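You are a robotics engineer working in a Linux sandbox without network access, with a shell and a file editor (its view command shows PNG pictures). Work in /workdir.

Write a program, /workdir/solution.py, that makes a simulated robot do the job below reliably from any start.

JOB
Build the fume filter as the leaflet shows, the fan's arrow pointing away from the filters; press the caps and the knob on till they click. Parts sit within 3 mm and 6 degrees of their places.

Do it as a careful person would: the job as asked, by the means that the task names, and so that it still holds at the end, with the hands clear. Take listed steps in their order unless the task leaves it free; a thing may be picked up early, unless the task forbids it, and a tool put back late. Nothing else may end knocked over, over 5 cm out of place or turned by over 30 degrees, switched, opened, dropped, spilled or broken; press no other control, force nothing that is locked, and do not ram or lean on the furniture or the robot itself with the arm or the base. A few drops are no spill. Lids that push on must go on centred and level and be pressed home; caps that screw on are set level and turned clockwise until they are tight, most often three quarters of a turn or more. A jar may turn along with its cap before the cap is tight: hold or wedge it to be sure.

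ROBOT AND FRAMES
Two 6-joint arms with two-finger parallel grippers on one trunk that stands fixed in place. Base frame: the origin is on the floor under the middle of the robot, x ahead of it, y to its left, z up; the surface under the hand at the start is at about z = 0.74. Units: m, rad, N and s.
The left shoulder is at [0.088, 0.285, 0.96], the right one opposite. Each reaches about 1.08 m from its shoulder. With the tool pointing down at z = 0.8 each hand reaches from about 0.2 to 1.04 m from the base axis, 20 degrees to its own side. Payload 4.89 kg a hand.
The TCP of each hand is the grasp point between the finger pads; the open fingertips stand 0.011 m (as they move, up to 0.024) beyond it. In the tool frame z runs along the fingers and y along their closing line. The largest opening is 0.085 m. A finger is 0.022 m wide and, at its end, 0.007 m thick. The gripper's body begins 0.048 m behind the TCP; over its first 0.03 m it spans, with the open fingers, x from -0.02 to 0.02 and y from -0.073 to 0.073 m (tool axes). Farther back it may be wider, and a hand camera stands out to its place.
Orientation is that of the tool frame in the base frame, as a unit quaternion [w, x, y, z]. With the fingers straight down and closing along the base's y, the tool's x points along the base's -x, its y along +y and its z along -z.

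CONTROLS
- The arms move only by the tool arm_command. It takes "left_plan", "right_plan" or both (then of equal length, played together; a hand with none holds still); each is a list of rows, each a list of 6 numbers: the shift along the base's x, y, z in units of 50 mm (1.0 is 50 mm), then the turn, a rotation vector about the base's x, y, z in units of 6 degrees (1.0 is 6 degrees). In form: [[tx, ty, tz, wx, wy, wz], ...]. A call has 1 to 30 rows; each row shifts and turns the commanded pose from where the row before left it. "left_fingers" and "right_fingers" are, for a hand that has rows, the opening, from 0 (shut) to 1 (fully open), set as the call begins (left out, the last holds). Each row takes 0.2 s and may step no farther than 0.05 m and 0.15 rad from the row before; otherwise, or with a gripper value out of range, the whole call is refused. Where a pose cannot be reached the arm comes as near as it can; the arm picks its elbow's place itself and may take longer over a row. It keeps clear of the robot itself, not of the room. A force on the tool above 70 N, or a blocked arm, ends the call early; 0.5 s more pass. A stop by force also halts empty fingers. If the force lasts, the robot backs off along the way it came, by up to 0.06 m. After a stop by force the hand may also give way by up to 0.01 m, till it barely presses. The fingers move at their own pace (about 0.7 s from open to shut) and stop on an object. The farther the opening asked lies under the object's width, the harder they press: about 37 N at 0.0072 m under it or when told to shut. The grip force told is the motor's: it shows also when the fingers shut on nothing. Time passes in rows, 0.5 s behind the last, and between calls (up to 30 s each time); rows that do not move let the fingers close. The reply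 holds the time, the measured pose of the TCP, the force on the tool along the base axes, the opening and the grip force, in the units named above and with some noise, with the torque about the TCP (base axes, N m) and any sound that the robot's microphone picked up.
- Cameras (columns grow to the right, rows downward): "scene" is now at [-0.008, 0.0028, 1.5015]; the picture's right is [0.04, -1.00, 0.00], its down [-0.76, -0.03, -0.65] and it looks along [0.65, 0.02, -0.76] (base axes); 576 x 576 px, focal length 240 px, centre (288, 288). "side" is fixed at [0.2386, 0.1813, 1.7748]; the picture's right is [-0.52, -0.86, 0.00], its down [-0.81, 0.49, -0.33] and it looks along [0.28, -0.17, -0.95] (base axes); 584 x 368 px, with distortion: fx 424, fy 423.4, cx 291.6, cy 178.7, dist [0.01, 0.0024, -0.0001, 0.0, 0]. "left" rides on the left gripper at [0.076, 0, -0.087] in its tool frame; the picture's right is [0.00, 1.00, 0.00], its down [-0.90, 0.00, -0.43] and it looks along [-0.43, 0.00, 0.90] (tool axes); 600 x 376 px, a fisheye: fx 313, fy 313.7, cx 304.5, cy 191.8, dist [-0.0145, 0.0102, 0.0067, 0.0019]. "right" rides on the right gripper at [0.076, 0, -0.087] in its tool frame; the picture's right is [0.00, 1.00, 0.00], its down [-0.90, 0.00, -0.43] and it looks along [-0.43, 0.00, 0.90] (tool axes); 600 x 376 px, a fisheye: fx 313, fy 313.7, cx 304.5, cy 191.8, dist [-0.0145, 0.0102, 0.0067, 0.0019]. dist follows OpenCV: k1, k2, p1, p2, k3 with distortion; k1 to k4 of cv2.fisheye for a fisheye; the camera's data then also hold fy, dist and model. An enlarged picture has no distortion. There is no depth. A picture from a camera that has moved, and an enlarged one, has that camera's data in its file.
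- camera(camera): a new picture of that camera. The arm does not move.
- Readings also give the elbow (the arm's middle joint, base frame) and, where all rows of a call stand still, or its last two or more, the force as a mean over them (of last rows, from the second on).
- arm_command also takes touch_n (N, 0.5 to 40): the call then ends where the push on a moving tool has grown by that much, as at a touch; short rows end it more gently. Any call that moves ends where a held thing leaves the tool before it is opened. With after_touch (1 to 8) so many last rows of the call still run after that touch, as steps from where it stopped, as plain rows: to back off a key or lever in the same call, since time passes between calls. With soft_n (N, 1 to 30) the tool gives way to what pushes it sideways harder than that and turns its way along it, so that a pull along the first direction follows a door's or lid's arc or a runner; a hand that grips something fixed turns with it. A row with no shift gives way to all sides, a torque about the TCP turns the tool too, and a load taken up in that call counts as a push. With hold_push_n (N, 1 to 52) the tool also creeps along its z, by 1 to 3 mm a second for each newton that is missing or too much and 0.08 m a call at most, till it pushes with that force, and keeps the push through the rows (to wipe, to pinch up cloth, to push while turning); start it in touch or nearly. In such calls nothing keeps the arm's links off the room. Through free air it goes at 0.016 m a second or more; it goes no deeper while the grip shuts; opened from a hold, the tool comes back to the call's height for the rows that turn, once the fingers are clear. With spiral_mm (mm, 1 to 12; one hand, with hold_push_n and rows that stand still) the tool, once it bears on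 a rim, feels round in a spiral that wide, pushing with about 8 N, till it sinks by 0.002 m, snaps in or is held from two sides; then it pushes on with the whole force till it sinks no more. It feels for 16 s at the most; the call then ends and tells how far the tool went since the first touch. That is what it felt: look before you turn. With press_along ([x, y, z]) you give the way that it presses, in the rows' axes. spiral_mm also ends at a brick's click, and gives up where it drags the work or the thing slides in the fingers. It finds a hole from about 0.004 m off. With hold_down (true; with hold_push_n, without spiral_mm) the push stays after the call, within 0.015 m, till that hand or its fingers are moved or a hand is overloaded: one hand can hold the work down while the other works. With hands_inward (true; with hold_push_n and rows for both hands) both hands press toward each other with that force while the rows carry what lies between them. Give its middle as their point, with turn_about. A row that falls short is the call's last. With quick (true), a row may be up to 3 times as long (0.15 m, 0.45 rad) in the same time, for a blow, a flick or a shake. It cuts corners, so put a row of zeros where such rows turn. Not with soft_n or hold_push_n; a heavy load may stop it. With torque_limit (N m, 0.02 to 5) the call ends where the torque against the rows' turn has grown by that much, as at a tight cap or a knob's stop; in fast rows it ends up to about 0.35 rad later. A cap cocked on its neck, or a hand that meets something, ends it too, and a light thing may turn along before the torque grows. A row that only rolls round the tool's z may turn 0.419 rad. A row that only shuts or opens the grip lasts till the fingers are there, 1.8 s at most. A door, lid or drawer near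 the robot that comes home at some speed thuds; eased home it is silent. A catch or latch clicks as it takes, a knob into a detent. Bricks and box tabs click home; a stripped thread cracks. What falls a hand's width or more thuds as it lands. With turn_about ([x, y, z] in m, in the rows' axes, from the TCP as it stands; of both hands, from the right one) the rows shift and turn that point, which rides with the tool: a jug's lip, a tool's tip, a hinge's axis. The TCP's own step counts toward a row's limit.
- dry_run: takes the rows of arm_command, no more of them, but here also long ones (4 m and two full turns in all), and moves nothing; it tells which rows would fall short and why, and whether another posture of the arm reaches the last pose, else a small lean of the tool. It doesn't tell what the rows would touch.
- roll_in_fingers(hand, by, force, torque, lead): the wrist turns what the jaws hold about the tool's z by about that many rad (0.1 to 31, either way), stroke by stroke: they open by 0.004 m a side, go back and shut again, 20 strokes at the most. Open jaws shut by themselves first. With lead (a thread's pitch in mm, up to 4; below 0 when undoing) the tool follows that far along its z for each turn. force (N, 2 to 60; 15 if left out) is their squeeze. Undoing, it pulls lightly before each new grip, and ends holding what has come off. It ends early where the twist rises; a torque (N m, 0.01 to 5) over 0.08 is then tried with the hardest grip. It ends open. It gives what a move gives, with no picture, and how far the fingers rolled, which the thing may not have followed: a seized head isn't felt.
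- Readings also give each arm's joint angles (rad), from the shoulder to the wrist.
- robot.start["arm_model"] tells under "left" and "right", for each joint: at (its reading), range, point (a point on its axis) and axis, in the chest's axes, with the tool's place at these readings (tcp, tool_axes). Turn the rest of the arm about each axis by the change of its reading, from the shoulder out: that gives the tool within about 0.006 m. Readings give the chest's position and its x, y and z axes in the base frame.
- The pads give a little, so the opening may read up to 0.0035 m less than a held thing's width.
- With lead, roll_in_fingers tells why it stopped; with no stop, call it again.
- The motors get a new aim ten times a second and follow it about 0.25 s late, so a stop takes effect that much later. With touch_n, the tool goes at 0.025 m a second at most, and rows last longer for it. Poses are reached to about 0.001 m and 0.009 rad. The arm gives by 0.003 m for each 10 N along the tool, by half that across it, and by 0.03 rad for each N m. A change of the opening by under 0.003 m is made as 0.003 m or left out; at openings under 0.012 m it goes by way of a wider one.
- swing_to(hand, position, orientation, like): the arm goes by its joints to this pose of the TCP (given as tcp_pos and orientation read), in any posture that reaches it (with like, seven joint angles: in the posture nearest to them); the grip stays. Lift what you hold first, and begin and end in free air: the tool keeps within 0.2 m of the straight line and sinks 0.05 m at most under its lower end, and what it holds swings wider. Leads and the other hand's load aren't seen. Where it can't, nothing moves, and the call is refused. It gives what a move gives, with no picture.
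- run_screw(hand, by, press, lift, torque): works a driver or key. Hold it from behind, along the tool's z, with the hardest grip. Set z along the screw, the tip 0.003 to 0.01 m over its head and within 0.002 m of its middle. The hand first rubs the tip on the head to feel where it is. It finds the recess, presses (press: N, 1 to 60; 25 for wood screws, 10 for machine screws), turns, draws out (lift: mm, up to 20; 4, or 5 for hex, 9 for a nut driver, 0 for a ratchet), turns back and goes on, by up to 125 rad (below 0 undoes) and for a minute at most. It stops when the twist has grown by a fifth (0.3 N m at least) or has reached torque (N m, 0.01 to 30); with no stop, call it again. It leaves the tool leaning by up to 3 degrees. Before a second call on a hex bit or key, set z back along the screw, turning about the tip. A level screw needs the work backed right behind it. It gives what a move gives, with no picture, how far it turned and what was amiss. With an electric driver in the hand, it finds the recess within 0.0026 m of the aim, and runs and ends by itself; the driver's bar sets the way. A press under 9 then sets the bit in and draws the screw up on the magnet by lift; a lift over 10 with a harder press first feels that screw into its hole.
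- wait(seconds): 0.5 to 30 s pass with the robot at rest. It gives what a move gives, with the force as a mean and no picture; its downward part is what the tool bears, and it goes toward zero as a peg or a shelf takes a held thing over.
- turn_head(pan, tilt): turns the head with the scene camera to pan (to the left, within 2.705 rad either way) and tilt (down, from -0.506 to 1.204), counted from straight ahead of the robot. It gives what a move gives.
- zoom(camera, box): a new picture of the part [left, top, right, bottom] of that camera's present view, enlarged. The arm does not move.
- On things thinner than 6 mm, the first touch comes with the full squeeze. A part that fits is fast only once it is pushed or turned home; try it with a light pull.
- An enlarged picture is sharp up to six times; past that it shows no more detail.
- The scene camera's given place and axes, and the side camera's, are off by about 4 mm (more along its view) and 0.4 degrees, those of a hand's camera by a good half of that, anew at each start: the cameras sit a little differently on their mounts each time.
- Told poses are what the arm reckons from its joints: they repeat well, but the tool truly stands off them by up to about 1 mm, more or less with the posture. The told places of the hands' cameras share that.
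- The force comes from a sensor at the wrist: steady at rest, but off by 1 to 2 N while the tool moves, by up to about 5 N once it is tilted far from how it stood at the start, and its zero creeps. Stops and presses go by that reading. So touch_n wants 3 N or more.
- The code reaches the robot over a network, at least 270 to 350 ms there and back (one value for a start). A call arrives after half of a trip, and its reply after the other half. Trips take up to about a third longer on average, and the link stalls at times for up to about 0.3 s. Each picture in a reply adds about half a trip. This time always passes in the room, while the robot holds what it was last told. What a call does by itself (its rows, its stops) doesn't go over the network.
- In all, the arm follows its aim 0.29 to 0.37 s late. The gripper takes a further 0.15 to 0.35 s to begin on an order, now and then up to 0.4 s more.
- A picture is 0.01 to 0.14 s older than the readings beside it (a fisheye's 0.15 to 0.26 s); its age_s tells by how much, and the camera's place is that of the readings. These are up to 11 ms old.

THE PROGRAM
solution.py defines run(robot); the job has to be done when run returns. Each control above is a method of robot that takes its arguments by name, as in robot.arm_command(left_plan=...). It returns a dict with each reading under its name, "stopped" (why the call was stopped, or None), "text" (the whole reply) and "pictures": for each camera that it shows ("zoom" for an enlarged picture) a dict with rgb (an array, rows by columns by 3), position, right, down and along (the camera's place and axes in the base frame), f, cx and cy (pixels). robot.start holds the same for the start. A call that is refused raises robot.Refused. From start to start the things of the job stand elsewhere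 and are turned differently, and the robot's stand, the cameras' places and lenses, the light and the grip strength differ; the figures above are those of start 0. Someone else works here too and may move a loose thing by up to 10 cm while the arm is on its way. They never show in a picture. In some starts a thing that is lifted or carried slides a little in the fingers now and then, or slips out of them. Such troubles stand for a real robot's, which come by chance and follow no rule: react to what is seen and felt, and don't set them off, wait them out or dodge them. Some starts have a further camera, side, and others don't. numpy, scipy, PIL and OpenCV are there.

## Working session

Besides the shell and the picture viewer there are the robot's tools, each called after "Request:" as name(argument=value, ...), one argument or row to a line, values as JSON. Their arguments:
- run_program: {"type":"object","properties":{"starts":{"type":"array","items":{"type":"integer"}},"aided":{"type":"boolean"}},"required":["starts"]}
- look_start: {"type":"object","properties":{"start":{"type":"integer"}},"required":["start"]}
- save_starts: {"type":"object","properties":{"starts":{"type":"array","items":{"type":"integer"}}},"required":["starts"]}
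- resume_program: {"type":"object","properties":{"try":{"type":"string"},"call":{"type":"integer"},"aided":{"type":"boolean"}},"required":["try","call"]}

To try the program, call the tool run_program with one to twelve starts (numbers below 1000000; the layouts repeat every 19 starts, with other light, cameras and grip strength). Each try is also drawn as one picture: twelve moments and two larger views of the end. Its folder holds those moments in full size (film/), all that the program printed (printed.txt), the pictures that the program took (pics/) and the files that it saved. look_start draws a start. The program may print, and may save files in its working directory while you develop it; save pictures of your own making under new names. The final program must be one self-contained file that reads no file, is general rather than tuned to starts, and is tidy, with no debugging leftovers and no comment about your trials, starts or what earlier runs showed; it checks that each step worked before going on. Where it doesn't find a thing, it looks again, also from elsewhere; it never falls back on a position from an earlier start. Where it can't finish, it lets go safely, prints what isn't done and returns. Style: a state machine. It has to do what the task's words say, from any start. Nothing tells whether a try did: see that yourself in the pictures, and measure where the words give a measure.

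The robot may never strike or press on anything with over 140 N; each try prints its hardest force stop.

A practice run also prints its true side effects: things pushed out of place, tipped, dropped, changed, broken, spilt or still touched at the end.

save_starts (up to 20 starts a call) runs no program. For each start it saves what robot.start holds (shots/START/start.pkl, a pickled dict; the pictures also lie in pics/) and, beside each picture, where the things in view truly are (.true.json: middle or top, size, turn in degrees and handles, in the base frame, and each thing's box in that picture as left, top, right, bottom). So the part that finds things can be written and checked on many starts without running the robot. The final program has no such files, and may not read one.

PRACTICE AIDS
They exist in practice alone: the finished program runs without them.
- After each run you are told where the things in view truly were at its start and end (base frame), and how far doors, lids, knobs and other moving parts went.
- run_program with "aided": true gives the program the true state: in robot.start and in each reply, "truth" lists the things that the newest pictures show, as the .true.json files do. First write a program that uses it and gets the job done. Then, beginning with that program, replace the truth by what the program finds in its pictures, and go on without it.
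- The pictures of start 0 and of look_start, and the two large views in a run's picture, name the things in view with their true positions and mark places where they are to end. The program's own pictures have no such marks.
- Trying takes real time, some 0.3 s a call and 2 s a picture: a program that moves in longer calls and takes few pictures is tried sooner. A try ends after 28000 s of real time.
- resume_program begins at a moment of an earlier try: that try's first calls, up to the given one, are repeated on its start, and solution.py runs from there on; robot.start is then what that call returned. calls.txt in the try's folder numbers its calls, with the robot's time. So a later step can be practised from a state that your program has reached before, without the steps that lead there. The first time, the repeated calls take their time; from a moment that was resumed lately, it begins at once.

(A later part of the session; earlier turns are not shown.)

```bash
cd /workdir; cat dev/src/50_task.py
```

```text
# ---------------------------------------------------------------- the job

# How far (mm) a part sinks from its first contact to its seat.
SLOT = 8
ENTRY = {POST: ROD_TOP - PLATE, SCREEN: SLOT, PLEATED: SLOT, CARBON: SLOT, FAN: SLOT, GRILLE: POST_TOP - PLATE, WINDOW: POST_TOP - PLATE,
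         LID: ROD_TOP - POST_TOP, CAP: ROD_TOP - LID_TOP, KNOB: SHAFT_TOP - COLLAR_TOP}
# Where a held part leaves its place in view (mm): away from the camera, to the side, and above its first contact.
VANTAGE = {WINDOW: (0, 40, 20), LID: (0, 110, 25), CAP: (0, 0, 30), KNOB: (0, 0, 30)}
SEARCH_ORDER = (FAN, CARBON, SCREEN, LID, GRILLE, POST, PLEATED, WINDOW, CAP, KNOB)
SEATED, SQUARE = 2.5 * MM, np.radians(4)
MOST_VISITS = 30


class Head:
    correction = np.eye(4)


class GiveUp(Exception):
    """The job can't be finished."""


class Job:
    """The state machine: each state is a method that does its part of the work and returns the next state."""

    def __init__(self, robot):
        self.robot = robot
        self.arms = [Arm(robot, "left"), Arm(robot, "right")]
        self.arm, self.base, self.move, self.held, self.last_seen = self.arms[0], None, None, None, None
        self.leaflet, self.trays, self.loose, self.built, self.barred, self.shoves, self.phantoms = [], [], [], [], [], [], []
        self.steps, self.visits, self.clutter = list(STEPS), Counter(), np.zeros((0, 3))
        self.ready, self.doubt, self.sweeps, self.fumbles, self.misses = False, 6, 0, 0, 0

    def run(self):
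        state = self.find_base
        while state:
            try:
                state = self.enter(state)
            except Slipped:
                state = self.recover
            except (GiveUp, self.robot.Refused) as reason:
                print(f"Stopped: {reason}.")
                state = None if state == self.finish else self.finish
        print("Not done: " + ", ".join(shape.name for shape, _ in self.steps) if self.steps else "The fume filter is built.")

    def enter(self, state):
        self.visits[state] += 1
        if self.visits[state] > MOST_VISITS * (1 + (state == self.choose)):
            raise GiveUp(f"no headway with the {self.shape.name}")
        return state()

    # ---- what is known about the table

    @property
    def shape(self):
        return self.steps[0][0]

    @property
    def part(self):
        return self.move.part

    @property
    def seat(self):
        return self.base @ self.steps[0][1]

    def boxes(self, but=None):
        """Everything that stands on the table and the trays."""
        built = BASE.boxes + [b for shape, T in self.built for b in placed(T, shape.boxes)]
        return placed(self.base, built) + self.leaflet + [b for part in self.loose if part is not but for b in part.boxes]

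    def screens(self, but=None):
        """Everything that can't be seen through."""
        loose = [b for part in self.loose if part is not but and part.shape is not WINDOW for b in part.boxes]
        return placed(self.base, assembly([step for step in self.built if step is not but]).boxes) + self.leaflet + loose

    def strays(self):
        """The loose parts that lie on the base."""
        return [part for part in self.loose if distance(core(part.shape, part.pose), placed(self.base, OVER_BASE)) < 0]

    def plausible(self, shape, T, slack):
        """Whether a part can be there: not inside something else, not in the air, and not where a closer look has shown none."""
        solids = [(B, half) for B, half in self.boxes() + self.trays if half.min() > 2 * MM and half is not RIBS[1]]
        gap, ground = distance(core(shape, T), solids), RAIL_TOP if shape.folds else TABLE_Z + TRAY
        borne = gap < 12 * MM + slack or bottom(shape, T) < ground + 4 * MM + slack
        ruled_out = [K for other, K in self.phantoms if other is shape]
        return gap > -slack and borne and not any(same(shape, T, K, 0.01, 0.14 if shape.folds else np.pi) for K in ruled_out)

    def areas(self):
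        return [self.base[:3, 3] + d for d in ([-0.02, 0.31, 0], [-0.02, -0.31, 0], [-0.05, 0, 0])]

    def free_spot(self, part):
        """The roomiest place on the bare table between the base and the robot."""
        spots = [self.base[:3, 3] + [x, y, 0] for x in (-0.19, -0.18, -0.17) for y in (0, -0.025, 0.025, -0.05, 0.05, -0.08, 0.08)]
        return max(spots, key=lambda spot: distance(spot[None] + 0.01 * Z, self.boxes(part) + self.trays, 0.07))

    def planner(self, part):
        wanted = part.shape is self.shape and all(stray is part for stray in self.strays())
        return Planner(part, self.seat if wanted else None, self.arms, self.boxes(part) + self.trays, self.clutter, self.barred)

    def easiest(self, parts):
        """The easiest move for one of these parts: straight to its place, else in stages; one that can't be taken is shoved."""
        planners = sorted(map(self.planner, parts), key=lambda planner: planner.direct.cost + 3 * (planner.part.merit < SURE))
        for planner in planners:
            if self.fumbles % 4 < 2 or planner.part.pose[2, 3] - bottom(planner.shape, planner.part.pose) > 0.035:
                move = planner.direct if planner.direct.cost < 4.5 else planner.staged(self.free_spot(planner.part))
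                if np.isfinite(move.cost):
                    return move
        return min((planner.shoved(self.free_spot(planner.part), self.shoves) for planner in planners), key=lambda move: move.cost)

    def bar(self, tool):
        self.barred.append(tool)
        self.fumbles += 1

    def target(self):
        """Where the held part belongs, turned as planned. A panel belongs between its two posts, wherever they stand."""
        at = self.steps[0][1]
        if self.shape in (GRILLE, WINDOW):
            posts = sorted((T for shape, T in self.built if shape is POST), key=lambda T: abs((T[:3, 3] - at[:3, 3]) @ at[:3, 0]))
            a, b = (mouth(T, at[:3, 3]) for T in posts[:2])
            line = level(a - b) * np.sign((a - b) @ at[:3, 1])
            at = pose(np.r_[(a + b)[:2] / 2, at[2, 3]], turn(swing(at[:3, 1], line)) @ at[:3, :3])
        return closest(self.shape, self.base @ at, self.move.goal)

    def height(self):
        """How far the held part is above its seat."""
        return (self.arm.pose @ self.held)[2, 3] - self.seat[2, 3]

    # ---- looking

    def use(self, arm):
        for other in self.arms:
            if other is not arm:
                other.park()
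        self.arm = arm

    def views(self, centre, reach, variant=0):
        """Pictures of an area from three sides."""
        self.use(self.arms[int(centre[1] < self.base[1, 3])])
        target, pictures = np.r_[centre[:2], TABLE_Z + 0.04], []
        for d in ([-0.16, -0.17 * self.arm.side, 0.4], [0, 0, 0.42], [-0.16, 0.17 * self.arm.side, 0.4]):
            d = turn(0.7 * variant * Z) @ d * (0.55 + 1.8 * reach)
            self.arm.travel(self.arm.facing(target, target + d), FULL_OPENING)
            pictures.append(self.arm.look(target + reach * np.array([X, -X, Y, -Y])))
        return pictures

    def recheck(self, shape, T, pictures, others):
        """Where a part is now that was at T; None if the pictures give a good view of that place and don't show it."""
        if views_of(shape, T, pictures, others) < 1.5:
            return T
        now, merit = sight(shape, T, pictures, (2, 2, 1, 3, 3, 3), others)
        return now if merit > SURE else T if merit > 0.7 * SEEN else None

    def take_stock(self, pictures, centre, reach):
        """Follows the parts that were pushed, forgets those that are gone, and looks around a point for the missing ones."""
        for part in list(self.loose):
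            T = self.recheck(part.shape, part.pose, pictures, self.screens(part))
            if T is None:
                self.loose.remove(part)
            elif not near(T, part.pose, 2 * MM, 0.03):
                part.pose = rested(part.shape, T)
        low, high = centre[:2] - reach, np.minimum(centre[:2] + reach, self.base[:2, 3] + [0.28, 1])
        floors = [(TABLE_Z + height, low, high) for height in (TRAY, 0)]
        low, high = np.maximum(low, self.base[:2, 3] - 0.14), np.minimum(high, self.base[:2, 3] + 0.14)
        if self.ready and (low < high).all():
            tops = {20} | {LID_TOP if self.shape in (CAP, KNOB) else POST_TOP - 1 for shape, _ in self.built if shape is not POST}
            floors += [(TABLE_Z + top * MM, low, high) for top in tops]
        self.find_missing(Survey(pictures, floors, self.plausible))

    def find_missing(self, survey):
        for shape in SEARCH_ORDER:
            known = sum(part.shape is shape for part in self.loose)
            missing = sum(step[0] is shape for step in self.steps) - known
            if missing > 0:
                self.loose += survey.find(shape, missing, self.screens(), self.ready, self.ready and shape is self.shape and not known)

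    def undo_knocked(self, pictures):
        """Takes the steps up again whose filters or fan no longer stand in their slots."""
        for step in [step for step in reversed(self.built) if ENTRY[step[0]] == SLOT]:
            shape, seat = step[0], self.base @ step[1]
            T = self.recheck(shape, seat, pictures, self.screens(step))
            if T is None or not near(T, seat, SEATED + MM, SQUARE * 1.25):
                self.built = [other for other in self.built if other is not step]
                self.steps.insert(0, min(STEPS, key=lambda nominal: np.linalg.norm(nominal[1][:3, 3] - step[1][:3, 3])))

    def measure_base(self, pictures, spread, others=()):
        T, support = fit(assembly(self.built), self.base, pictures, (spread, spread, 0.7, 0.05, 0.05, spread / 2.5), others)
        if support > 0.45:
            self.base = pose(T[:3, 3], turn(heading(T[:3, 0]) * Z))
        return support > 0.45

    def side_view(self):
        """A picture of the window's place from the other hand, whose camera is put right by the base in it."""
        other, middle = self.arms[self.arm is self.arms[0]], self.seat[:3, 3] + 0.05 * Z
        ways = [np.array([-np.cos(a), other.side * np.sin(a), 0]) for a in np.radians([50, 35, 65, 90])]
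        way = max(ways, key=lambda way: min(abs(way @ self.seat[:3, 0]), 0.6))
        view = other.facing(middle, middle + 0.33 * way + 0.21 * Z)
        if not near(other.pose, view, 0.02, 0.1):
            other.travel(view, FULL_OPENING)
        picture = other.look(corners(placed(self.base, [box(-115, 115, -65, 65, 0, 200)])))
        picture.blockers += placed(self.arm.pose, gripper_boxes(self.arm.opening))
        T, support = fit(assembly(self.built), self.base, [picture], (2, 2, 2, 0.05, 0.05, 0.2))
        if support > 0.45:
            picture.told = self.base @ inverse(T) @ picture.told
        return picture

    def look_at_load(self):
        return self.arm.look(apply(self.arm.pose, corners(self.arm.load)), 0.012)

    def measure_held(self, pictures, may_have_slid=True):
        """Corrects the held part's pose in the hand, by much only where the pictures show that it slid."""
        shape, start, axes, others = self.part.shape, self.arm.pose @ self.held, self.arm.pose[:3, :3], self.screens()
        T, support = fit(shape, start, pictures, (0.6, 0.35, 0.5, 0.35, 0.4, 0.2), others, axes)
        for drop in (0, 7 * MM, 14 * MM) if may_have_slid else ():
            slid, better = fit(shape, shifted(start, -drop * Z), pictures, (4, 0.35, 4, 0.35, 4, 0.3), others, axes)
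            if better > max(support + 0.06, 0.45):
                T, support = slid, better
        self.held = inverse(self.arm.pose) @ T
        self.arm.load = placed(self.held, shape.boxes)

    def look_past(self, spread, close):
        """Measures the held part and the base in the same view. A window, seen edge on, needs the other hand's view too."""
        arm, shape = self.arm, self.shape
        opening = corners([(shifted(self.seat, (ENTRY[shape] * MM - shape.half[2]) * Z), shape.half * [1, 1, 0])])
        pictures = [self.look_at_load(), arm.look(opening, 0.06)]
        found = self.measure_base(pictures, spread, placed(arm.pose, arm.load))
        if shape is not WINDOW:
            self.measure_held(pictures[:1])
        elif close and found:
            self.measure_held([pictures[0], self.side_view()])
        return found

    def vantage(self, height):
        """The tool's pose for looking past the held part at its place."""
        back, aside, _ = VANTAGE.get(self.shape, (20, 0, 0))
        tool = self.target() @ inverse(self.held)
        across = tool[:3, 1] * np.sign(tool[:3, 1] @ (self.arm.shoulder - tool[:3, 3]))
        return shifted(tool, height * Z + (aside * level(across) - back * level(tool[:3, 0])) * MM)

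    # ---- states

    def find_base(self):
        """Looks from the head for the base, with whatever stands on it, and for the leaflet behind it."""
        for arm in self.arms:
            if arm.load:
                arm.travel(arm.aloft(pose(self.areas()[arm.side < 0], arm.pose[:3, :3])))
            else:
                arm.park()
        for pan, tilt in ((0, 0.8), (0.25, 0.8), (-0.25, 0.8), (0, 1.0)):
            self.robot.turn_head(pan=pan, tilt=tilt)
            pictures = [Picture(self.robot.zoom(camera="scene", box=[168, 158, 408, 398])["pictures"]["zoom"], Head, [])]
            starts = [K @ inverse(at) for shape, at in [(BASE, np.eye(4))] + self.built if shape in (BASE, LID)
                      for _, T in likely_places(shape, np.eye(3), TABLE_Z + bottom(shape, at), pictures, (0.4, -0.4), (1.1, 0.4), count=4)
                      for K in alike(shape, T)]
            fits = [fit(assembly(self.built), T, pictures, (5, 5, 0.1, 0.1, 0.1, 3)) for T in starts]
            T, support = max(fits, key=lambda found: found[1], default=(None, 0))
            if support > 0.5:
                self.base, self.doubt, middle = T, 12, T[:2, 3]
                for _, L in likely_places(LEAFLET, np.eye(3), TABLE_Z, pictures, middle + [0.08, -0.18], middle + [0.3, 0.18], count=1):
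                    self.leaflet = self.leaflet or placed(L, LEAFLET.boxes)
                return self.carry if self.arm.load else self.choose if self.ready else self.get_ready
        raise GiveUp("the base can't be seen")

    def get_ready(self):
        """Calibrates each hand's camera on the base and surveys the table."""
        survey = []
        for arm in self.arms:
            arm.middle, arm.keep_out = self.base[1, 3], self.leaflet
        for arm, area in zip(self.arms, self.areas()):
            self.use(arm)
            over, pictures = np.r_[self.base[:2, 3], TABLE_Z + 0.24], []
            back = level(arm.shoulder - over)
            while arm.posture(pose(over, DOWN))[0] < 0.03:
                over = over + 0.01 * back
            aside = 0.1 * np.cross(Z, back)
            for yaw, d in ((-1.7, 0), (0, aside + 0.04 * back), (0, -aside + 0.04 * back), (0, 0), (1.7, 0)):
                arm.travel(pose(over + d, turn((heading(-back) + yaw) * Z) @ DOWN), FULL_OPENING)
< truncated lines 276-304 >
...arm)
        return self.inspect

    def tick_off(self, T):
        self.built.append((self.shape, inverse(self.base) @ T))
        self.steps.pop(0)
        self.visits, self.sweeps, self.fumbles, self.last_seen = Counter(), 0, 0, None
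        self.barred, self.shoves, self.phantoms, self.clutter = [], [], [], self.clutter[:0]
        return self.choose

    def doubt_part(self):
        self.loose.remove(self.part)
        self.phantoms.append((self.part.shape, self.part.pose))
        self.last_seen = self.part.pose[:3, 3]
        return self.search

    def search(self):
        """Looks for the next part: first where it was last, then all over the table, each time from other sides."""
        if self.last_seen is not None:
            centre, reach, variant, self.last_seen = self.last_seen, 0.16, 0, None
        else:
            centre = self.areas()[(self.sweeps + (self.shape in (POST, WINDOW, LID))) % 3]
            reach, variant = 0.25, (1, -1, 0)[self.sweeps // 3 % 3]
            self.sweeps += 1
            if self.sweeps % 3 == 0:
                self.phantoms = []
        pictures = self.views(centre, reach, variant)
        if np.linalg.norm(centre[:2] - self.base[:2, 3]) < 0.15:
            if not self.measure_base(pictures, 5):
                self.last_seen = centre
                return self.find_base
            self.undo_knocked(pictures)
        self.take_stock(pictures, centre, 1.2 * reach)
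        return self.choose

    def inspect(self):
        """Looks at the part and what stands around it from just above, and plans anew. The hands change only once."""
        arm, part = self.arm, self.part
        tool = self.move.start @ self.move.grasp.tool
        arm.travel(arm.aloft(shifted(tool, max(CARRY_Z - tool[2, 3] + 0.03, 0.06) / tool[2, 2] * tool[:3, 2])), FULL_OPENING)
        pictures, spread = [arm.look(corners(part.boxes), 0.03)], (4, 4, 1, 1.5, 1.5, 4) if part.merit > SURE else (4, 4, 2, 3, 3, 4)
        T, part.merit = sight(part.shape, part.pose, pictures, spread, self.screens(part))
        if part.merit < SEEN + 0.05:
            return self.doubt_part()
        part.pose = rested(part.shape, T)
        self.clutter = np.vstack([self.clutter, find_clutter(pictures[0], part.pose, self.trays, self.boxes())])
        move = self.easiest([part])
        if move.arm is not arm and part.inspector not in (None, arm):
            move = self.move
            move.start = closest(part.shape, part.pose, move.start)
        self.move, part.inspector = move, arm
        return self.approach if move.arm is arm and np.isfinite(move.cost) else self.choose

    def approach(self):
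        """Lowers the fingers to the part by feel."""
        arm, grasp = self.arm, self.move.grasp
        tool = self.move.start @ grasp.tool
        above, up = arm.hover(tool), upward(tool)
        arrived = arm.travel(above, grasp.opening)
        if arrived:
            arm.settle(above, np.zeros(3), 0.005, 0.6 * MM, 0.012)
            if arm.shift((tool[2, 3] - arm.pose[2, 3]) / up[2] * up, 0.004, touch_n=5):
                arm.shift(1.5 * MM * up)
        if not arrived or arm.pose[2, 3] - tool[2, 3] > max(0.4 * grasp.depth, 2.5 * MM):
            self.bar(tool)
            arm.shift(0.04 * up)
            return self.choose
        return self.grip if grasp.width else self.shove

    def shove(self):
        """Slides the part along under the shut fingertips or in front of them."""
        arm, way = self.arm, (self.move.goal - self.move.start)[:3, 3]
        self.shoves.append(self.move)
        self.fumbles = 0
        if self.move.grasp.depth:
            arm.play([STILL] * 4 + [np.r_[way / 12, 0, 0, 0]] * 12, hold_push_n=5, press_along=[0, 0, -1])
        else:
            arm.shift(way + distance(apply(arm.pose, np.vstack(gripper_skin(0))), self.part.boxes) * level(way), 0.004, touch_n=6)
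            arm.shift(-4 * MM * level(way))
        arm.shift(0.04 * Z, 0.01)
        self.loose.remove(self.part)
        self.last_seen = self.move.goal[:3, 3]
        return self.search

    def grip(self):
        """Closes the fingers, checks the width of what they hold and lifts it, by feel where it might be fast on the base."""
        arm, move, shape, up = self.arm, self.move, self.part.shape, upward(self.arm.pose)
        guard = {"touch_n": 5} if self.part in self.strays() else {}
        arm.fingers(0)
        self.loose.remove(self.part)
        self.last_seen, self.misses = move.start[:3, 3], 0
        self.held = squeezed(inverse(arm.pose) @ move.start)
        fast = False
        if -4 * MM < arm.opening - move.grasp.width < 2.5 * MM:
            arm.load = placed(self.held, shape.boxes)
            fast = arm.shift(0.04 * up, 0.005 if guard else 0.01, **guard)
            if not fast:
                return self.carry if move.final else self.hand_over if move.onward else self.set_down
            arm.move(move.start @ inverse(self.held))
        arm.load = []
        self.bar(arm.pose)
        arm.fingers(max(move.grasp.opening, arm.opening + 6 * MM))
        arm.shift(0.04 * up)
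        return self.tick_off(move.start) if fast and near(move.start, self.seat, SEATED, np.pi) else self.search

    def hand_over(self):
        """Holds the part out in the air, where the other hand takes it with the grasp that it needs on the base."""
        giver, taker, grasp = self.arm, self.move.onward.arm, self.move.onward.grasp
        if not giver.travel(self.move.goal @ inverse(self.held)):
            return self.put_back
        T = giver.pose @ self.held
        back = T @ grasp.tool @ pose(-0.07 * Z)
        taker.move(back @ pose(-0.08 * Z), back, opening=FULL_OPENING)
        pictures = [self.look_at_load(), taker.look(corners(placed(T, self.shape.boxes)), 0.02)]
        for picture, arm in zip(pictures, (taker, giver)):
            picture.blockers += placed(arm.pose, gripper_boxes(arm.opening))
        seen, support = fit(self.shape, T, pictures, (4, 4, 4, 4, 4, 4))
        T = seen if support > 0.4 else T
        back = T @ grasp.tool @ pose(-0.05 * Z)
        taker.move(back, opening=grasp.opening + 0.008)
        taker.settle(back, np.zeros(3), 0, 0.4 * MM, 0.012)
        if not taker.shift(difference(T @ grasp.tool, taker.pose)[:3], 0.004, touch_n=5):
            taker.fingers(0)
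        taken = -4 * MM < taker.opening - grasp.width < 2.5 * MM
        leaving = giver if taken else taker
        if taken:
            self.arm, self.move, self.held = taker, self.move.onward, squeezed(inverse(taker.pose) @ T)
            giver.load, taker.load = [], placed(self.held, self.shape.boxes)
            standing = alike(self.shape, pose(self.free_spot(None) + self.shape.half[2] * Z))
            self.move.start = min(standing, key=lambda T: np.linalg.norm(difference(T @ grasp.tool, taker.rest)[3:]))
        leaving.fingers(leaving.opening + 0.014)
        leaving.shift(-0.08 * leaving.pose[:3, 2], 0.02)
        leaving.park()
        return self.carry if taken else self.put_back

    def set_down(self):
        """Stands the part on the table, to be taken with another grasp or by the other hand."""
        arm, move = self.arm, self.move
        arm.travel(arm.aloft(move.goal @ inverse(self.held)))
        self.measure_held([self.look_at_load()], self.part.shape is not WINDOW)
        above = shifted(move.goal, 0.025 * Z) @ inverse(self.held)
        arm.travel(above)
        arm.settle(above, self.held[:3, 3], 0.005, 0.5 * MM, 0.012)
        arm.shift(-0.034 * Z, 0.002, touch_n=4)
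        self.part.pose = landed(self.part.shape, arm.pose @ self.held)
        self.loose.append(self.part)
        arm.load = []
        arm.fingers(move.grasp.opening)
        arm.shift(0.04 * Z, 0.02)
        self.last_seen = self.seat[:3, 3] if self.misses else self.part.pose[:3, 3]
        return self.search if self.misses else self.choose

    def put_back(self):
        """Gives up this try: the part goes to the free spot if it can stand there, else to where it was taken from."""
        move, shape, spot = self.move, self.part.shape, self.free_spot(None)
        rests = resting_poses(shape, spot)
        costs, which = hold_costs(shape, rests, [move.grasp], self.arms, Relief(pose(spot), self.boxes() + self.trays))
        j = self.arms.index(self.arm)
        move.goal = rests[which[j, 0]] if np.isfinite(costs[j, 0]) else move.start
        self.barred.append(move.start @ move.grasp.tool)
        return self.set_down

    def carry(self):
        """Brings the part high over its place and makes sure that the base is still there."""
        self.arm.travel(self.arm.aloft(self.vantage(0)))
        if not self.look_past(self.doubt, close=False):
            return self.find_base
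        self.doubt = 6
        return self.align

    def align(self):
        """Measures once more from close by and sets the part exactly over its place."""
        arm, entry = self.arm, ENTRY[self.shape] * MM
        view = self.vantage(entry + VANTAGE.get(self.shape, (0, 0, 20))[2] * MM)
        arm.move(shifted(view, max(arm.pose[2, 3] - view[2, 3], 0) * Z), view, view)
        if not self.look_past(1.5, close=True):
            return self.carry
        aside = turn(2.4 * self.misses * Z) @ X * 0.7 * MM * (self.misses > 1)
        goal = shifted(self.target(), (entry + 0.012) * Z + aside) @ inverse(self.held)
        arm.move(shifted(goal, (view[2, 3] - goal[2, 3]) * Z), goal, goal)
        foot = apply(self.held, -self.shape.half[2] * upper_axis(arm.pose @ self.held))
        arm.settle(goal, foot, 0.085 if ENTRY[self.shape] == SLOT else 0.008)
        return self.insert if near(arm.pose, goal, 4 * MM, 0.04) else self.put_back

    def insert(self):
        """Lowers the part into its place by feel; a cap or the knob is then pressed till it clicks."""
        arm, entry, end = self.arm, ENTRY[self.shape] * MM, -2.5 * MM
        if self.shape is WINDOW:
            tips = apply(arm.pose, gripper_skin(self.move.grasp.width)[0])[:, 2].min()
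            end = self.height() - (tips - self.seat[2, 3] - WINDOW.half[2]) + 0.5 * MM
        stages = [(entry - 4 * MM, 1.5 * MM), (max(end + 4 * MM, 12 * MM), 5 * MM)] * (entry > 0.02) + [(end, 1.5 * MM)]
        arm.clicked = False
        for height, step in stages:
            if arm.shift((height - self.height()) * Z, step, touch_n=6):
                break
        if self.shape in (CAP, KNOB):
            arm.play([STILL] * 10, hold_push_n=35, press_along=[0, 0, -1])
        highest = max(end, 0) + (9 * MM if arm.clicked else SEATED)
        if self.height() > highest and self.shape is not WINDOW:
            self.measure_held([self.look_at_load()])
        if self.height() < highest:
            return self.release
        self.misses += 1
        arm.shift((entry + 0.015 - self.height()) * Z, 0.01)
        return self.carry if self.misses < 5 else self.put_back

    def release(self):
        self.arm.load = []
        self.arm.fingers(self.move.grasp.release)
        self.arm.shift(0.03 * Z, 0.01)
        return self.check

    def check(self):
        """Looks whether the part sits in its place, stands too high or isn't there. What has clicked needs no look."""
        arm, shape, seat = self.arm, self.shape, self.target()
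        if arm.clicked and not shape.folds:
            return self.tick_off(seat)
        arm.travel(arm.aloft(shifted(seat @ self.move.grasp.tool, (0.05 + WINDOW_DROP * (shape is WINDOW)) * Z)))
        arm.fingers(FULL_OPENING)
        pictures = [arm.look(corners(placed(seat, shape.boxes)), 0.03)]
        self.measure_base(pictures, 2, placed(seat, shape.boxes))
        seat, pictures = self.target(), pictures + [self.side_view() for _ in range(shape is WINDOW)]
        T, support = fit(shape, seat, pictures, (0.6, 0.6, 0.3, 0.4, 0.4, 3 if shape is POST else 0.6), self.screens())
        for rise in np.arange(0.005, min(ENTRY[shape] * MM + 0.003, 0.04), 0.01):
            high, better = fit(shape, shifted(seat, rise * Z), pictures, (1, 1, 4, 1, 1, 3), self.screens())
            if better > support + 0.06:
                T, support = high, better
        if support < (0.45 if not shape.folds else 0.55 if shape is POST else 0.7):
            self.last_seen = seat[:3, 3]
            return self.search
        if near(T, seat, SEATED, SQUARE) and (shape.folds or self.visits[self.press]):
            return self.tick_off(T)
        self.part.pose = T
        if self.visits[self.press] < 2:
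            return self.press
        self.loose.append(self.part)
        return self.choose

    def press(self):
        """Pushes a part that stands too high down with the shut fingers."""
        arm, shape = self.arm, self.shape
        top = self.part.pose[:3, 3] + shape.half[2] * Z
        tool = pose(top, (self.target() @ self.move.grasp.tool)[:3, :3])
        tool = shifted(tool, (0.012 - apply(tool, gripper_skin(0)[0])[:, 2].min() + top[2]) * Z - fingertip(0) * tool[:3, 2] * [1, 1, 0])
        arm.travel(tool, 0)
        arm.shift((self.seat[2, 3] + shape.half[2] - top[2] - 0.014) * Z, 0.002, touch_n=8)
        arm.play([STILL] * 10, hold_push_n=12 if shape.folds else 45, press_along=[0, 0, -1])
        arm.shift(0.03 * Z, 0.01)
        return self.check

    def recover(self):
        """The part has slipped out: it has either dropped into its place or has to be found again."""
        fallen = self.arm.pose @ self.held
        self.last_seen, self.arm.clicked = fallen[:3, 3], False
        self.arm.shift(0.03 * Z, 0.01)
        return self.check if self.move.final and np.linalg.norm(difference(fallen, self.seat)[:2]) < 5 * MM else self.search

    def finish(self):
        """Puts down what is still held and takes the hands away."""
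        if self.arm.load:
            self.put_back()()
        for arm in self.arms:
            arm.park()


def same(shape, A, B, shift, angle):
    return any(near(T, B, shift, angle) for T in alike(shape, A))


def closest(shape, A, B):
    """Of the poses in which a shape looks as at A, the one that is turned most like B."""
    return min(alike(shape, A), key=lambda T: np.linalg.norm(difference(T, B)[3:]))


def squeezed(held):
    """A part's pose in the tool frame once the pads have centred it and turned it flat against them."""
    across = max(AXES, key=lambda axis: held[1, :3] @ axis)
    return pose(held[:3, 3] * [1, 0, 1], turn(swing(held[:3, :3] @ across, Y)) @ held[:3, :3])


def landed(shape, T):
    """Where a part comes to rest that is let go just above the table or a tray."""
    height = bottom(shape, T) - TABLE_Z
    return rested(shape, shifted(T, (TRAY * (height > TRAY - 1.5 * MM) - height) * Z))


def mouth(post, toward):
    """The upper end of the post's slot that faces a point."""
    faces = [apply(post, POST.half * (axis + upper_axis(post))) for axis in (X, -X, Y, -Y)]
    return min(faces, key=lambda face: np.linalg.norm(face - toward))


def run(robot):
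    Job(robot).run()
```

```bash
cd /workdir; sed -n 272,308p dev/src/50_task.py; cat dev/src/40_plan.py
```

```text
                over = over + 0.01 * back
            aside = 0.1 * np.cross(Z, back)
            for yaw, d in ((-1.7, 0), (0, aside + 0.04 * back), (0, -aside + 0.04 * back), (0, 0), (1.7, 0)):
                arm.travel(pose(over + d, turn((heading(-back) + yaw) * Z) @ DOWN), FULL_OPENING)
                pictures.append(arm.look(apply(self.base, corners([box(-120, 120, -114, 70, 0, 30)]))))
            self.base, good = calibrate(arm, pictures, self.base, (20, 20, 0.01, 0.01, 0.01, 5))
            if good < 4:
                return self.find_base
            survey += self.views(area, 0.25)
        survey += self.views(self.free_spot(None), 0.16)
        self.trays = [b for area in self.areas()[:2] for b in find_tray(survey, area, self.screens())]
        self.take_stock(survey, self.base[:3, 3], np.array([0.3, 0.62]))
        order = [shape for shape, _ in STEPS]
        self.steps.sort(key=lambda step: (order.index(step[0]), -(self.base @ step[1])[0, 3] * (step[0] is not CARBON)))
        self.ready, self.doubt = True, 6
        return self.choose

    def choose(self):
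        """Picks the part, the hand and the grasp for the next step."""
        if not self.steps:
            return self.finish
        parts = [part for part in self.loose if part.shape is self.shape]
        for part in parts:
            if self.shape.folds and same(self.shape, part.pose, self.seat, SEATED, SQUARE):
                self.loose.remove(part)
                return self.tick_off(part.pose)
        parts = self.strays() or parts
        if not parts:
            return self.search
        self.move = self.easiest(parts)
        if np.isinf(self.move.cost):
            return self.doubt_part()
        self.use(self.move.arm)
        return self.inspect

    def tick_off(self, T):
        self.built.append((self.shape, inverse(self.base) @ T))
# ---------------------------------------------------------------- choosing hand and grasp

# A window is held by its upper edge and let go this far above its seat: lower down the fingers would meet the filters.
WINDOW_DROP = 20.5 * MM
FARTHEST = 0.92
TILTS = np.radians([0, 10, -10, 20, -20, 28, -28, 36, -36, 45, -45])


@dataclass(eq=False)
class Grasp:
    """The tool's pose in a part's frame, the width between the pads, and how far down its sides they go.

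    With no width, the shut fingertips drag the part by its top or, with no depth either, push its side.
    """
    tool: np.ndarray
    width: float
    depth: float
    cost: float

    @property
    def opening(self):
        return min(self.width + 11 * MM, FULL_OPENING) if self.width else 0.0

    @property
    def release(self):
        return max(self.width + 3.5 * MM, 13 * MM)


@dataclass
class Move:
    """One move of a part: to its place (final), to where it is easier to take, or to the other hand, which takes it (onward)."""
    cost: float
    part: Part
    arm: Arm
    grasp: Grasp
    start: np.ndarray
    goal: np.ndarray
    final: bool = False
    onward: "Move" = None


@functools.cache
def gripper_skin(opening):
    boxes = gripper_boxes(opening)
    return skin(boxes[:4], 3 * MM), skin(boxes[4:], 8 * MM)


def round_grasps(shape):
    """Grasps of a cap or knob: the lower corner of the leaning fingertips goes down beside it almost to its floor."""
    for (closing, up), tilt in itertools.product([(s * Y, up) for s in (1, -1) for up in AXES[:4]] + [(Z, X), (-Z, X)], TILTS):
        side, width, share = np.cross(up, closing), 2 * abs(closing @ shape.half), abs(tilt) / TILTS.max()
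        R = turn(tilt * closing) @ np.c_[side, closing, -up]
        way = 1 if R[:, 0] @ up <= 0 else -1
        corner = ((2.5 - share) * MM - abs(up @ shape.half)) * up + way * (11 - 7 * share) * MM * side
        yield Grasp(pose(corner - R @ [way * 11 * MM, 0, fingertip(width)], R), width, 2 * abs(up @ shape.half) - 2 * MM, 0.0)


@functools.cache
def grasps(shape):
    """Grasps over each face of a shape, leaning about the line along which the fingers close."""
    if not shape.folds:
        return list(round_grasps(shape))
    middle, half = (3 * MM * Z, np.array([38, 7, 11]) * MM) if shape is LID else (np.zeros(3), shape.half)
    deep = WINDOW_DROP - 0.5 * MM if shape is WINDOW else 22 * MM
    slides = {WINDOW: (14, 34, 60), LID: (0,)}.get(shape, (0, -18, 18, -32, 32))
    found = []
    for closing, up in itertools.product(AXES, [Z] if shape is LID else AXES):
        width, top, side = 2 * abs(closing @ half), abs(up @ half), np.cross(up, closing)
        if closing @ up or width > 0.082 or shape is LID and closing[0]:
            continue
        full = min(deep, 2 * top - min(0.4 * top, 2.5 * MM))
        depths = (full, 0.011) if full > 0.015 and shape is not LID else (full,)
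        for depth, tilt, slide in itertools.product(depths, TILTS, slides):
            R, inset = turn(tilt * closing) @ np.c_[side, closing, -up], min(depth / 2, top)
            reach = (depth - inset - 11 * MM * abs(np.sin(tilt))) / np.cos(tilt)
            tool = pose(middle + (top - inset) * up + slide * MM * side + (reach - fingertip(width)) * R[:, 2], R)
            if (abs(slide) + 8) * MM < abs(side @ half) and distance(apply(tool, gripper_skin(width)[1]), shape.boxes) > 2 * MM:
                awkward = abs(slide - slides[0]) / 32 + (width > 0.05) + 2 * (depth < full) + 2 * abs(tilt) * (full < 0.015)
                found.append(Grasp(tool, width, depth, awkward))
    return found


def alike(shape, T):
    """All poses in which a shape looks as it does at T."""
    folds = shape.folds or 24
    return [T @ pose(R=turn(2 * np.pi * k / folds * Z) @ turn(flip * np.pi * X))
            for k in range(folds) for flip in range(1 + shape.reversible)]


class Relief:
    """How high things stand around a place, on a millimetre grid that is turned like the place."""
    SIZE = 900

    def __init__(self, T, boxes, floor=TABLE_Z):
        self.boxes = boxes
        self.to_grid = inverse(pose(T[:3, 3] * [1, 1, 0], turn(heading(T[:3, 0]) * Z)))
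        heights = np.full((self.SIZE, self.SIZE), floor, np.float32)
        for points in sorted((apply(self.to_grid, corners([b])) for b in boxes), key=lambda points: points[:, 2].max()):
            hull = cv2.convexHull(((points[:, :2] / MM + self.SIZE / 2) * 16).astype(np.int32))
            cv2.fillConvexPoly(heights, hull, max(points[:, 2].max(), floor), shift=4)
        self.heights = {margin: cv2.dilate(heights, np.ones((2 * margin + 1,) * 2)) for margin in (0, 3, 10, 45)}

    def gap(self, points, margin):
        """How far points, given in the grid's frame, stay above everything within margin (mm) of them."""
        cells = (points[:, :2] / MM + (self.SIZE + 1) / 2).astype(int).clip(0, self.SIZE - 1)
        return (points[:, 2] - self.heights[margin][cells[:, 1], cells[:, 0]]).min()


def shunned(tool, barred):
    """How much a tool pose is like those that have failed."""
    return sum((tool[:3, 1] @ B[:3, 1]) ** 2 * np.exp(-(np.linalg.norm(tool[:2, 3] - B[:2, 3]) / 0.018) ** 2)
               * (2 + 2 * near(tool, B, 1, 0.3)) for B in barred)


def grazing(tool, grasp, clutter):
    """How much the fingers would come down on or close to rails and pins."""
    x, y, z = apply(inverse(tool), clutter).T
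    inside = np.minimum.reduce([11 * MM - np.abs(x), grasp.opening / 2 + 13 * MM - np.abs(y), np.abs(y) - grasp.width / 2, fingertip(grasp.width) - z])
    return min(np.clip(inside / MM + 4, 0, 5).sum() / 15, 5) + 2 * (inside > -0.5 * MM).any()


def hold_costs(shape, poses, options, arms, relief, clutter=np.zeros((0, 3)), barred=(), on_base=False, limit=np.inf):
    """For each arm and grasp (whose own cost is below the limit), how awkward it is to hold a shape in the best of these poses, and which that is."""
    costs = np.full((len(poses), len(arms), len(options)), np.inf)
    screens = [(B, half) for B, half in relief.boxes if distance(poses[0][None, :3, 3] + 0.05 * Z, [(B, half)], 1) < 0.1]
    for (i, T), (k, grasp) in itertools.product(enumerate(poses), enumerate(options)):
        if T[2, :3] @ grasp.tool[:3, 2] > -0.66 or grasp.cost > limit:
            continue
        tool, opening = T @ grasp.tool, grasp.release if on_base else grasp.opening
        fingers, body = (apply(relief.to_grid @ tool, points) for points in gripper_skin(opening))
        if relief.gap(fingers, 0) < 0.3 * MM or relief.gap(body, 3) < 3 * MM:
            continue
        tilt = np.arccos(min(-tool[2, 2], 1))
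        cost = (tilt / 0.5) ** 2 + on_base * (tilt / 0.55) ** 4 + 0.7 * (relief.gap(fingers, 3) < 0) + 0.7 * (relief.gap(body, 10) < 8 * MM)
        cost += grazing(tool, grasp, clutter) + shunned(tool, barred)
        cost += 1.5 * hidden(T[None, :3, 3] + 0.015 * Z, arms[0].eye(shifted(tool, 0.03 * Z))[:3, 3], screens, 0)[0]
        high = shifted(tool, (CARRY_Z + 0.005 - bottom(shape, T)) * Z)
        for j, (arm, other) in enumerate(zip(arms, arms[::-1])):
            _, _, roll, housing = arm.posture(tool)
            apart = np.linalg.norm(np.array([tool[:2, 3], housing[0, :2]]) - other.rest[:2, 3], axis=1).min()
            if (apart > 0.26 and arm.reaches(tool) and relief.gap(apply(relief.to_grid, housing), 45) > 0.06
                    and arm.reaches(high if on_base else shifted(tool, 0.045 * upward(tool)))):
                stretch = min(np.exp(-arm.posture(high)[0] / 0.015), 2)
                costs[i, j, k] = cost + 0.08 * roll ** 2 + stretch + 3 * max(-arm.side * (tool[1, 3] - arm.middle), 0)
    return costs.min(0), costs.argmin(0)


def resting_poses(shape, spot):
    """The ways in which a shape can be set down safely at a spot on the table. A round part may drop a little."""
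    ups = [Z] if shape in (LID, POST) else [up for up in AXES if shape.half[up == 0].min() > 4.5 * MM] if shape.folds else [Z, X]
    return [pose(spot + (abs(up @ shape.half) + 5.5 * MM * (not shape.folds)) * Z, turn(yaw * Z) @ upended(up))
            for up in ups for yaw in np.radians(np.arange(0, 360, 30))]


def meeting(shape, first, last, arms, spot):
    """The easiest way to pass a part from hand to hand over the spot: cost, giver, both grasps and the part's pose."""
    tools = np.array([grasp.tool for grasp in grasps(shape)])
    apart = np.linalg.norm(tools[:, None, :3, 3] - tools[:, :3, 3], axis=2) > 0.034
    crossing = np.abs(tools[:, :3, 2] @ tools[:, :3, 2].T - 0.1) < 0.45
    totals = np.where(apart & crossing, first[:, :, None] + last[::-1, None], np.inf)
    pairs = np.argwhere(np.isfinite(totals))
    for j, k, m in pairs[np.argsort(totals[tuple(pairs.T)])[:4000]]:
        give, take = grasps(shape)[k], grasps(shape)[m]
        down, across = unit(give.tool[:3, 2] + take.tool[:3, 2]), unit(give.tool[:3, 2] - take.tool[:3, 2]) * arms[j].side
        R = np.array([np.cross(across, down), -across, -down])
        T = pose(spot + 0.23 * Z - R @ take.tool[:3, 3], R)
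        if (arms[j].reaches(T @ give.tool, 0.02) and arms[1 - j].reaches(T @ take.tool, 0.02)
                and distance(apply(give.tool, np.vstack(gripper_skin(give.opening))),
                             placed(take.tool, gripper_boxes(take.opening + 0.01))) > 6 * MM):
            return totals[j, k, m], j, k, m, T
    return np.inf, 0, 0, 0, None


def poking(point, R):
    """The tool pose, turned by R, in which the shut fingertips just touch a point from above."""
    tips = gripper_skin(0)[0] @ R.T
    return pose(point - tips[tips[:, 2] < tips[:, 2].min() + MM].mean(0), R)


def cheapest(costs):
    index = np.unravel_index(costs.argmin(), costs.shape)
    return costs[index], *index


class Planner:
    """The ways to get a part that lies among other things to its goal or, if it has none yet, out of the way."""

    def __init__(self, part, goal, arms, others, clutter, barred):
        self.part, self.goal, self.arms, self.others, self.barred = part, goal, arms, others, barred
        self.clutter = clutter[np.linalg.norm(clutter - part.pose[:3, 3], axis=1) < 0.12]
        self.shape = shape = part.shape
        # The pads roll a lying post square as they close.
        self.grasps, self.starts = grasps(shape), alike(shape, unrolled(part.pose) if shape is POST else part.pose)
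        self.own = np.array([grasp.cost for grasp in self.grasps])
        self.relief = Relief(part.pose, others, min(bottom(shape, part.pose), TABLE_Z + TRAY))
        first, self.which = hold_costs(shape, self.starts, self.grasps, arms, self.relief, self.clutter, barred)
        self.first, self.last = first + self.own, first + np.inf
        if goal is not None:
            goals = alike(shape, shifted(goal, WINDOW_DROP * (shape is WINDOW) * Z))
            self.last, self.ending = hold_costs(shape, goals, self.grasps, arms, Relief(goal, others), on_base=True)
        self.direct = self.move(*cheapest(self.first + self.finishing(part.pose)))

    def finishing(self, T):
        """A part that has a top goes to the base only after it has been seen standing upright."""
        return self.last if self.shape.reversible or T[2, 2] > 0.9 else self.last + np.inf

    def move(self, cost, j, k, destination=None):
        final = destination is None and np.isfinite(cost)
        return Move(cost, self.part, self.arms[j], self.grasps[k], self.starts[self.which[j, k]],
                    alike(self.shape, self.goal)[self.ending[j, k]] if final else destination, final)

    def staged(self, spot):
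        """The first move of the easiest way, with stops at the spot or a change of hands over it."""
        shape, rests, relief = self.shape, resting_poses(self.shape, spot), Relief(pose(spot), self.others)
        holds = np.array([hold_costs(shape, [T], self.grasps, self.arms, relief, limit=1.6 + (shape.half.min() < 0.007))[0] for T in rests])
        by_rest = holds + (np.inf if self.goal is not None else np.array([2.0 * (T[2, 2] < 0.9) for T in rests])[:, None, None])
        for _ in range(3 * (self.goal is not None)):
            to_go = (holds + self.own + np.minimum([self.finishing(T) for T in rests], by_rest.min(0))).min((1, 2))
            by_rest = holds + 3 + to_go[:, None, None]
        cost, n, j, k = cheapest(self.first + by_rest)
        moves = [self.direct, self.move(cost, j, k, rests[n])]
        if shape.reversible:
            cost, j, k, m, T = meeting(shape, self.first, self.last + self.own + 5, self.arms, spot)
            if T is not None:
                moves.append(self.move(cost, j, k, T))
                moves[-1].onward = self.move(0, 1 - j, m)
        return min(moves, key=lambda move: move.cost)

    def ways_out(self, spot):
        """Short slides of the part, each with how much harder it makes the easiest way over the table to the spot; the best first."""
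        T, step, middle = self.part.pose, 5, Relief.SIZE // 2
        rails = [(pose(point), np.full(3, MM / 2)) for point in self.clutter]
        limits = [(pose([x, spot[1], TABLE_Z]), np.array([0.1, 0.7, 0.1])) for x in (spot[0] - 0.17, FARTHEST + 0.1)]
        heights = Relief(T, self.others + rails + limits).heights[0] - 2 * MM
        foot = Relief(T, self.part.boxes).heights[0][middle - 130:middle + 131, middle - 130:middle + 131] > TABLE_Z + MM
        toil, underside = np.float32(1), T[2, 3] - abs(upper_axis(T) @ self.shape.half)
        for height, weight in ((bottom(self.shape, T), 0.1), (underside, 3)):
            overlap = cv2.filter2D((heights > height).astype(np.float32), -1, foot.astype(np.float32))
            toil = toil + weight * np.sqrt(overlap[::step, ::step].clip(0))

        def cells(points):
            return tuple(((apply(self.relief.to_grid, points)[..., 1::-1] / MM + middle) / step).round().astype(int).clip(0, len(toil) - 1).T)

        to_go = np.full_like(toil, 1e9)
        to_go[cells(spot)] = 0
        for k in range(2 * len(toil)):
            to_go = np.minimum(to_go, toil + cv2.erode(to_go, cv2.getStructuringElement(k % 2, (3, 3))))
        found = []
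        for angle, length in itertools.product(np.radians(np.arange(0, 360, 15)), (0.025, 0.05) if self.shape.folds else (0.025,)):
            way = length * turn(angle * Z) @ X
            spent = toil[cells(T[:3, 3] + np.outer(np.linspace(0.1, 1, 10), way))].mean() * length / MM / step
            gained = to_go[cells(T[:3, 3])] - to_go[cells(T[:3, 3] + way)]
            found.append((6 * (1 - min(gained / spent, 1)) + 0.025 / length, way))
        return sorted(found, key=lambda option: option[0])

    def strokes(self, way):
        """The fingertips' poses for dragging the part this way by its top, and for pushing it from behind."""
        shape, T, ahead = self.shape, self.part.pose, level(way)
        turns = [turn((heading(way) + yaw) * Z) @ turn(tilt * Y) @ DOWN for yaw in np.arange(8) * np.pi / 4 for tilt in TILTS[[0, 3, 4, 7, 8]]]
        slope, points, drags, pushes = np.arccos(min(np.abs(T[2, :3]).max(), 1)), core(shape, T), [], []
        for axis in [0 * Z] + [axis for axis in AXES if np.linalg.norm(T[:2, :3] @ (axis * shape.half)) > 0.02]:
            point, off = apply(T, 0.55 * axis * shape.half), 0.7 * abs(np.cross(ahead, T[:3, :3] @ axis)[2])
            top = point + (1 - entry(point + Z, -Z[None], self.part.boxes, 0)[0] - 2 * MM) * Z
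            drags += [Grasp(inverse(T) @ poking(top, R), 0, 0.03, off + 14 * slope + 3 * (not shape.folds)) for R in turns]
            lane = points[np.abs((points - point) @ np.cross(Z, ahead)) < 9 * MM]
            rear = lane[lane @ ahead < (lane @ ahead).min() + 5 * MM]
            behind = point + ((rear[0] - point) @ ahead - (0.021 if np.ptp(points[:, 2]) < 0.03 else 0.038)) * ahead
            behind[2] -= self.relief.gap(apply(self.relief.to_grid, behind + np.outer(np.linspace(0, 1, 9), way)), 10) - 2 * MM
            if behind[2] < rear[:, 2].max():
                pushes += [Grasp(inverse(T) @ poking(behind, R), 0, 0, 1 + 2 * off) for R in turns]
        return drags, pushes

    def shoved(self, spot, earlier):
        """The best stroke of the shut fingers for sliding the part toward the spot, other than those made from here before."""
        shape, T, best = self.shape, self.part.pose, self.move(np.inf, 0, 0)
        around, earlier = Relief(T, self.others + self.part.boxes), [move for move in earlier if near(move.start, T, 0.012, np.pi)]
        for detour, way in self.ways_out(spot)[:30]:
            for options, relief in zip(self.strokes(way), (self.relief, around)) if detour < best.cost else ():
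                extra = [detour + option.cost + sum(max(level(way) @ level((move.goal - move.start)[:3, 3]), 0) ** 4
                                                    * (6 if move.grasp.depth == option.depth else 1.5) for move in earlier) for option in options]
                if min(extra, default=np.inf) > best.cost:
                    continue
                costs = hold_costs(shape, [T], options, self.arms, relief, self.clutter, self.barred)[0] + extra
                for k in np.flatnonzero(costs.min(0) < best.cost):
                    later = sum(hold_costs(shape, [shifted(T, share * way)], [options[k]], self.arms, self.relief, self.clutter)[0] for share in (0.5, 1))
                    cost, j = cheapest(costs[:, k] + later[:, 0] / 4)
                    best = Move(cost, self.part, self.arms[j], options[k], T, shifted(T, way)) if cost < best.cost else best
        return best
```

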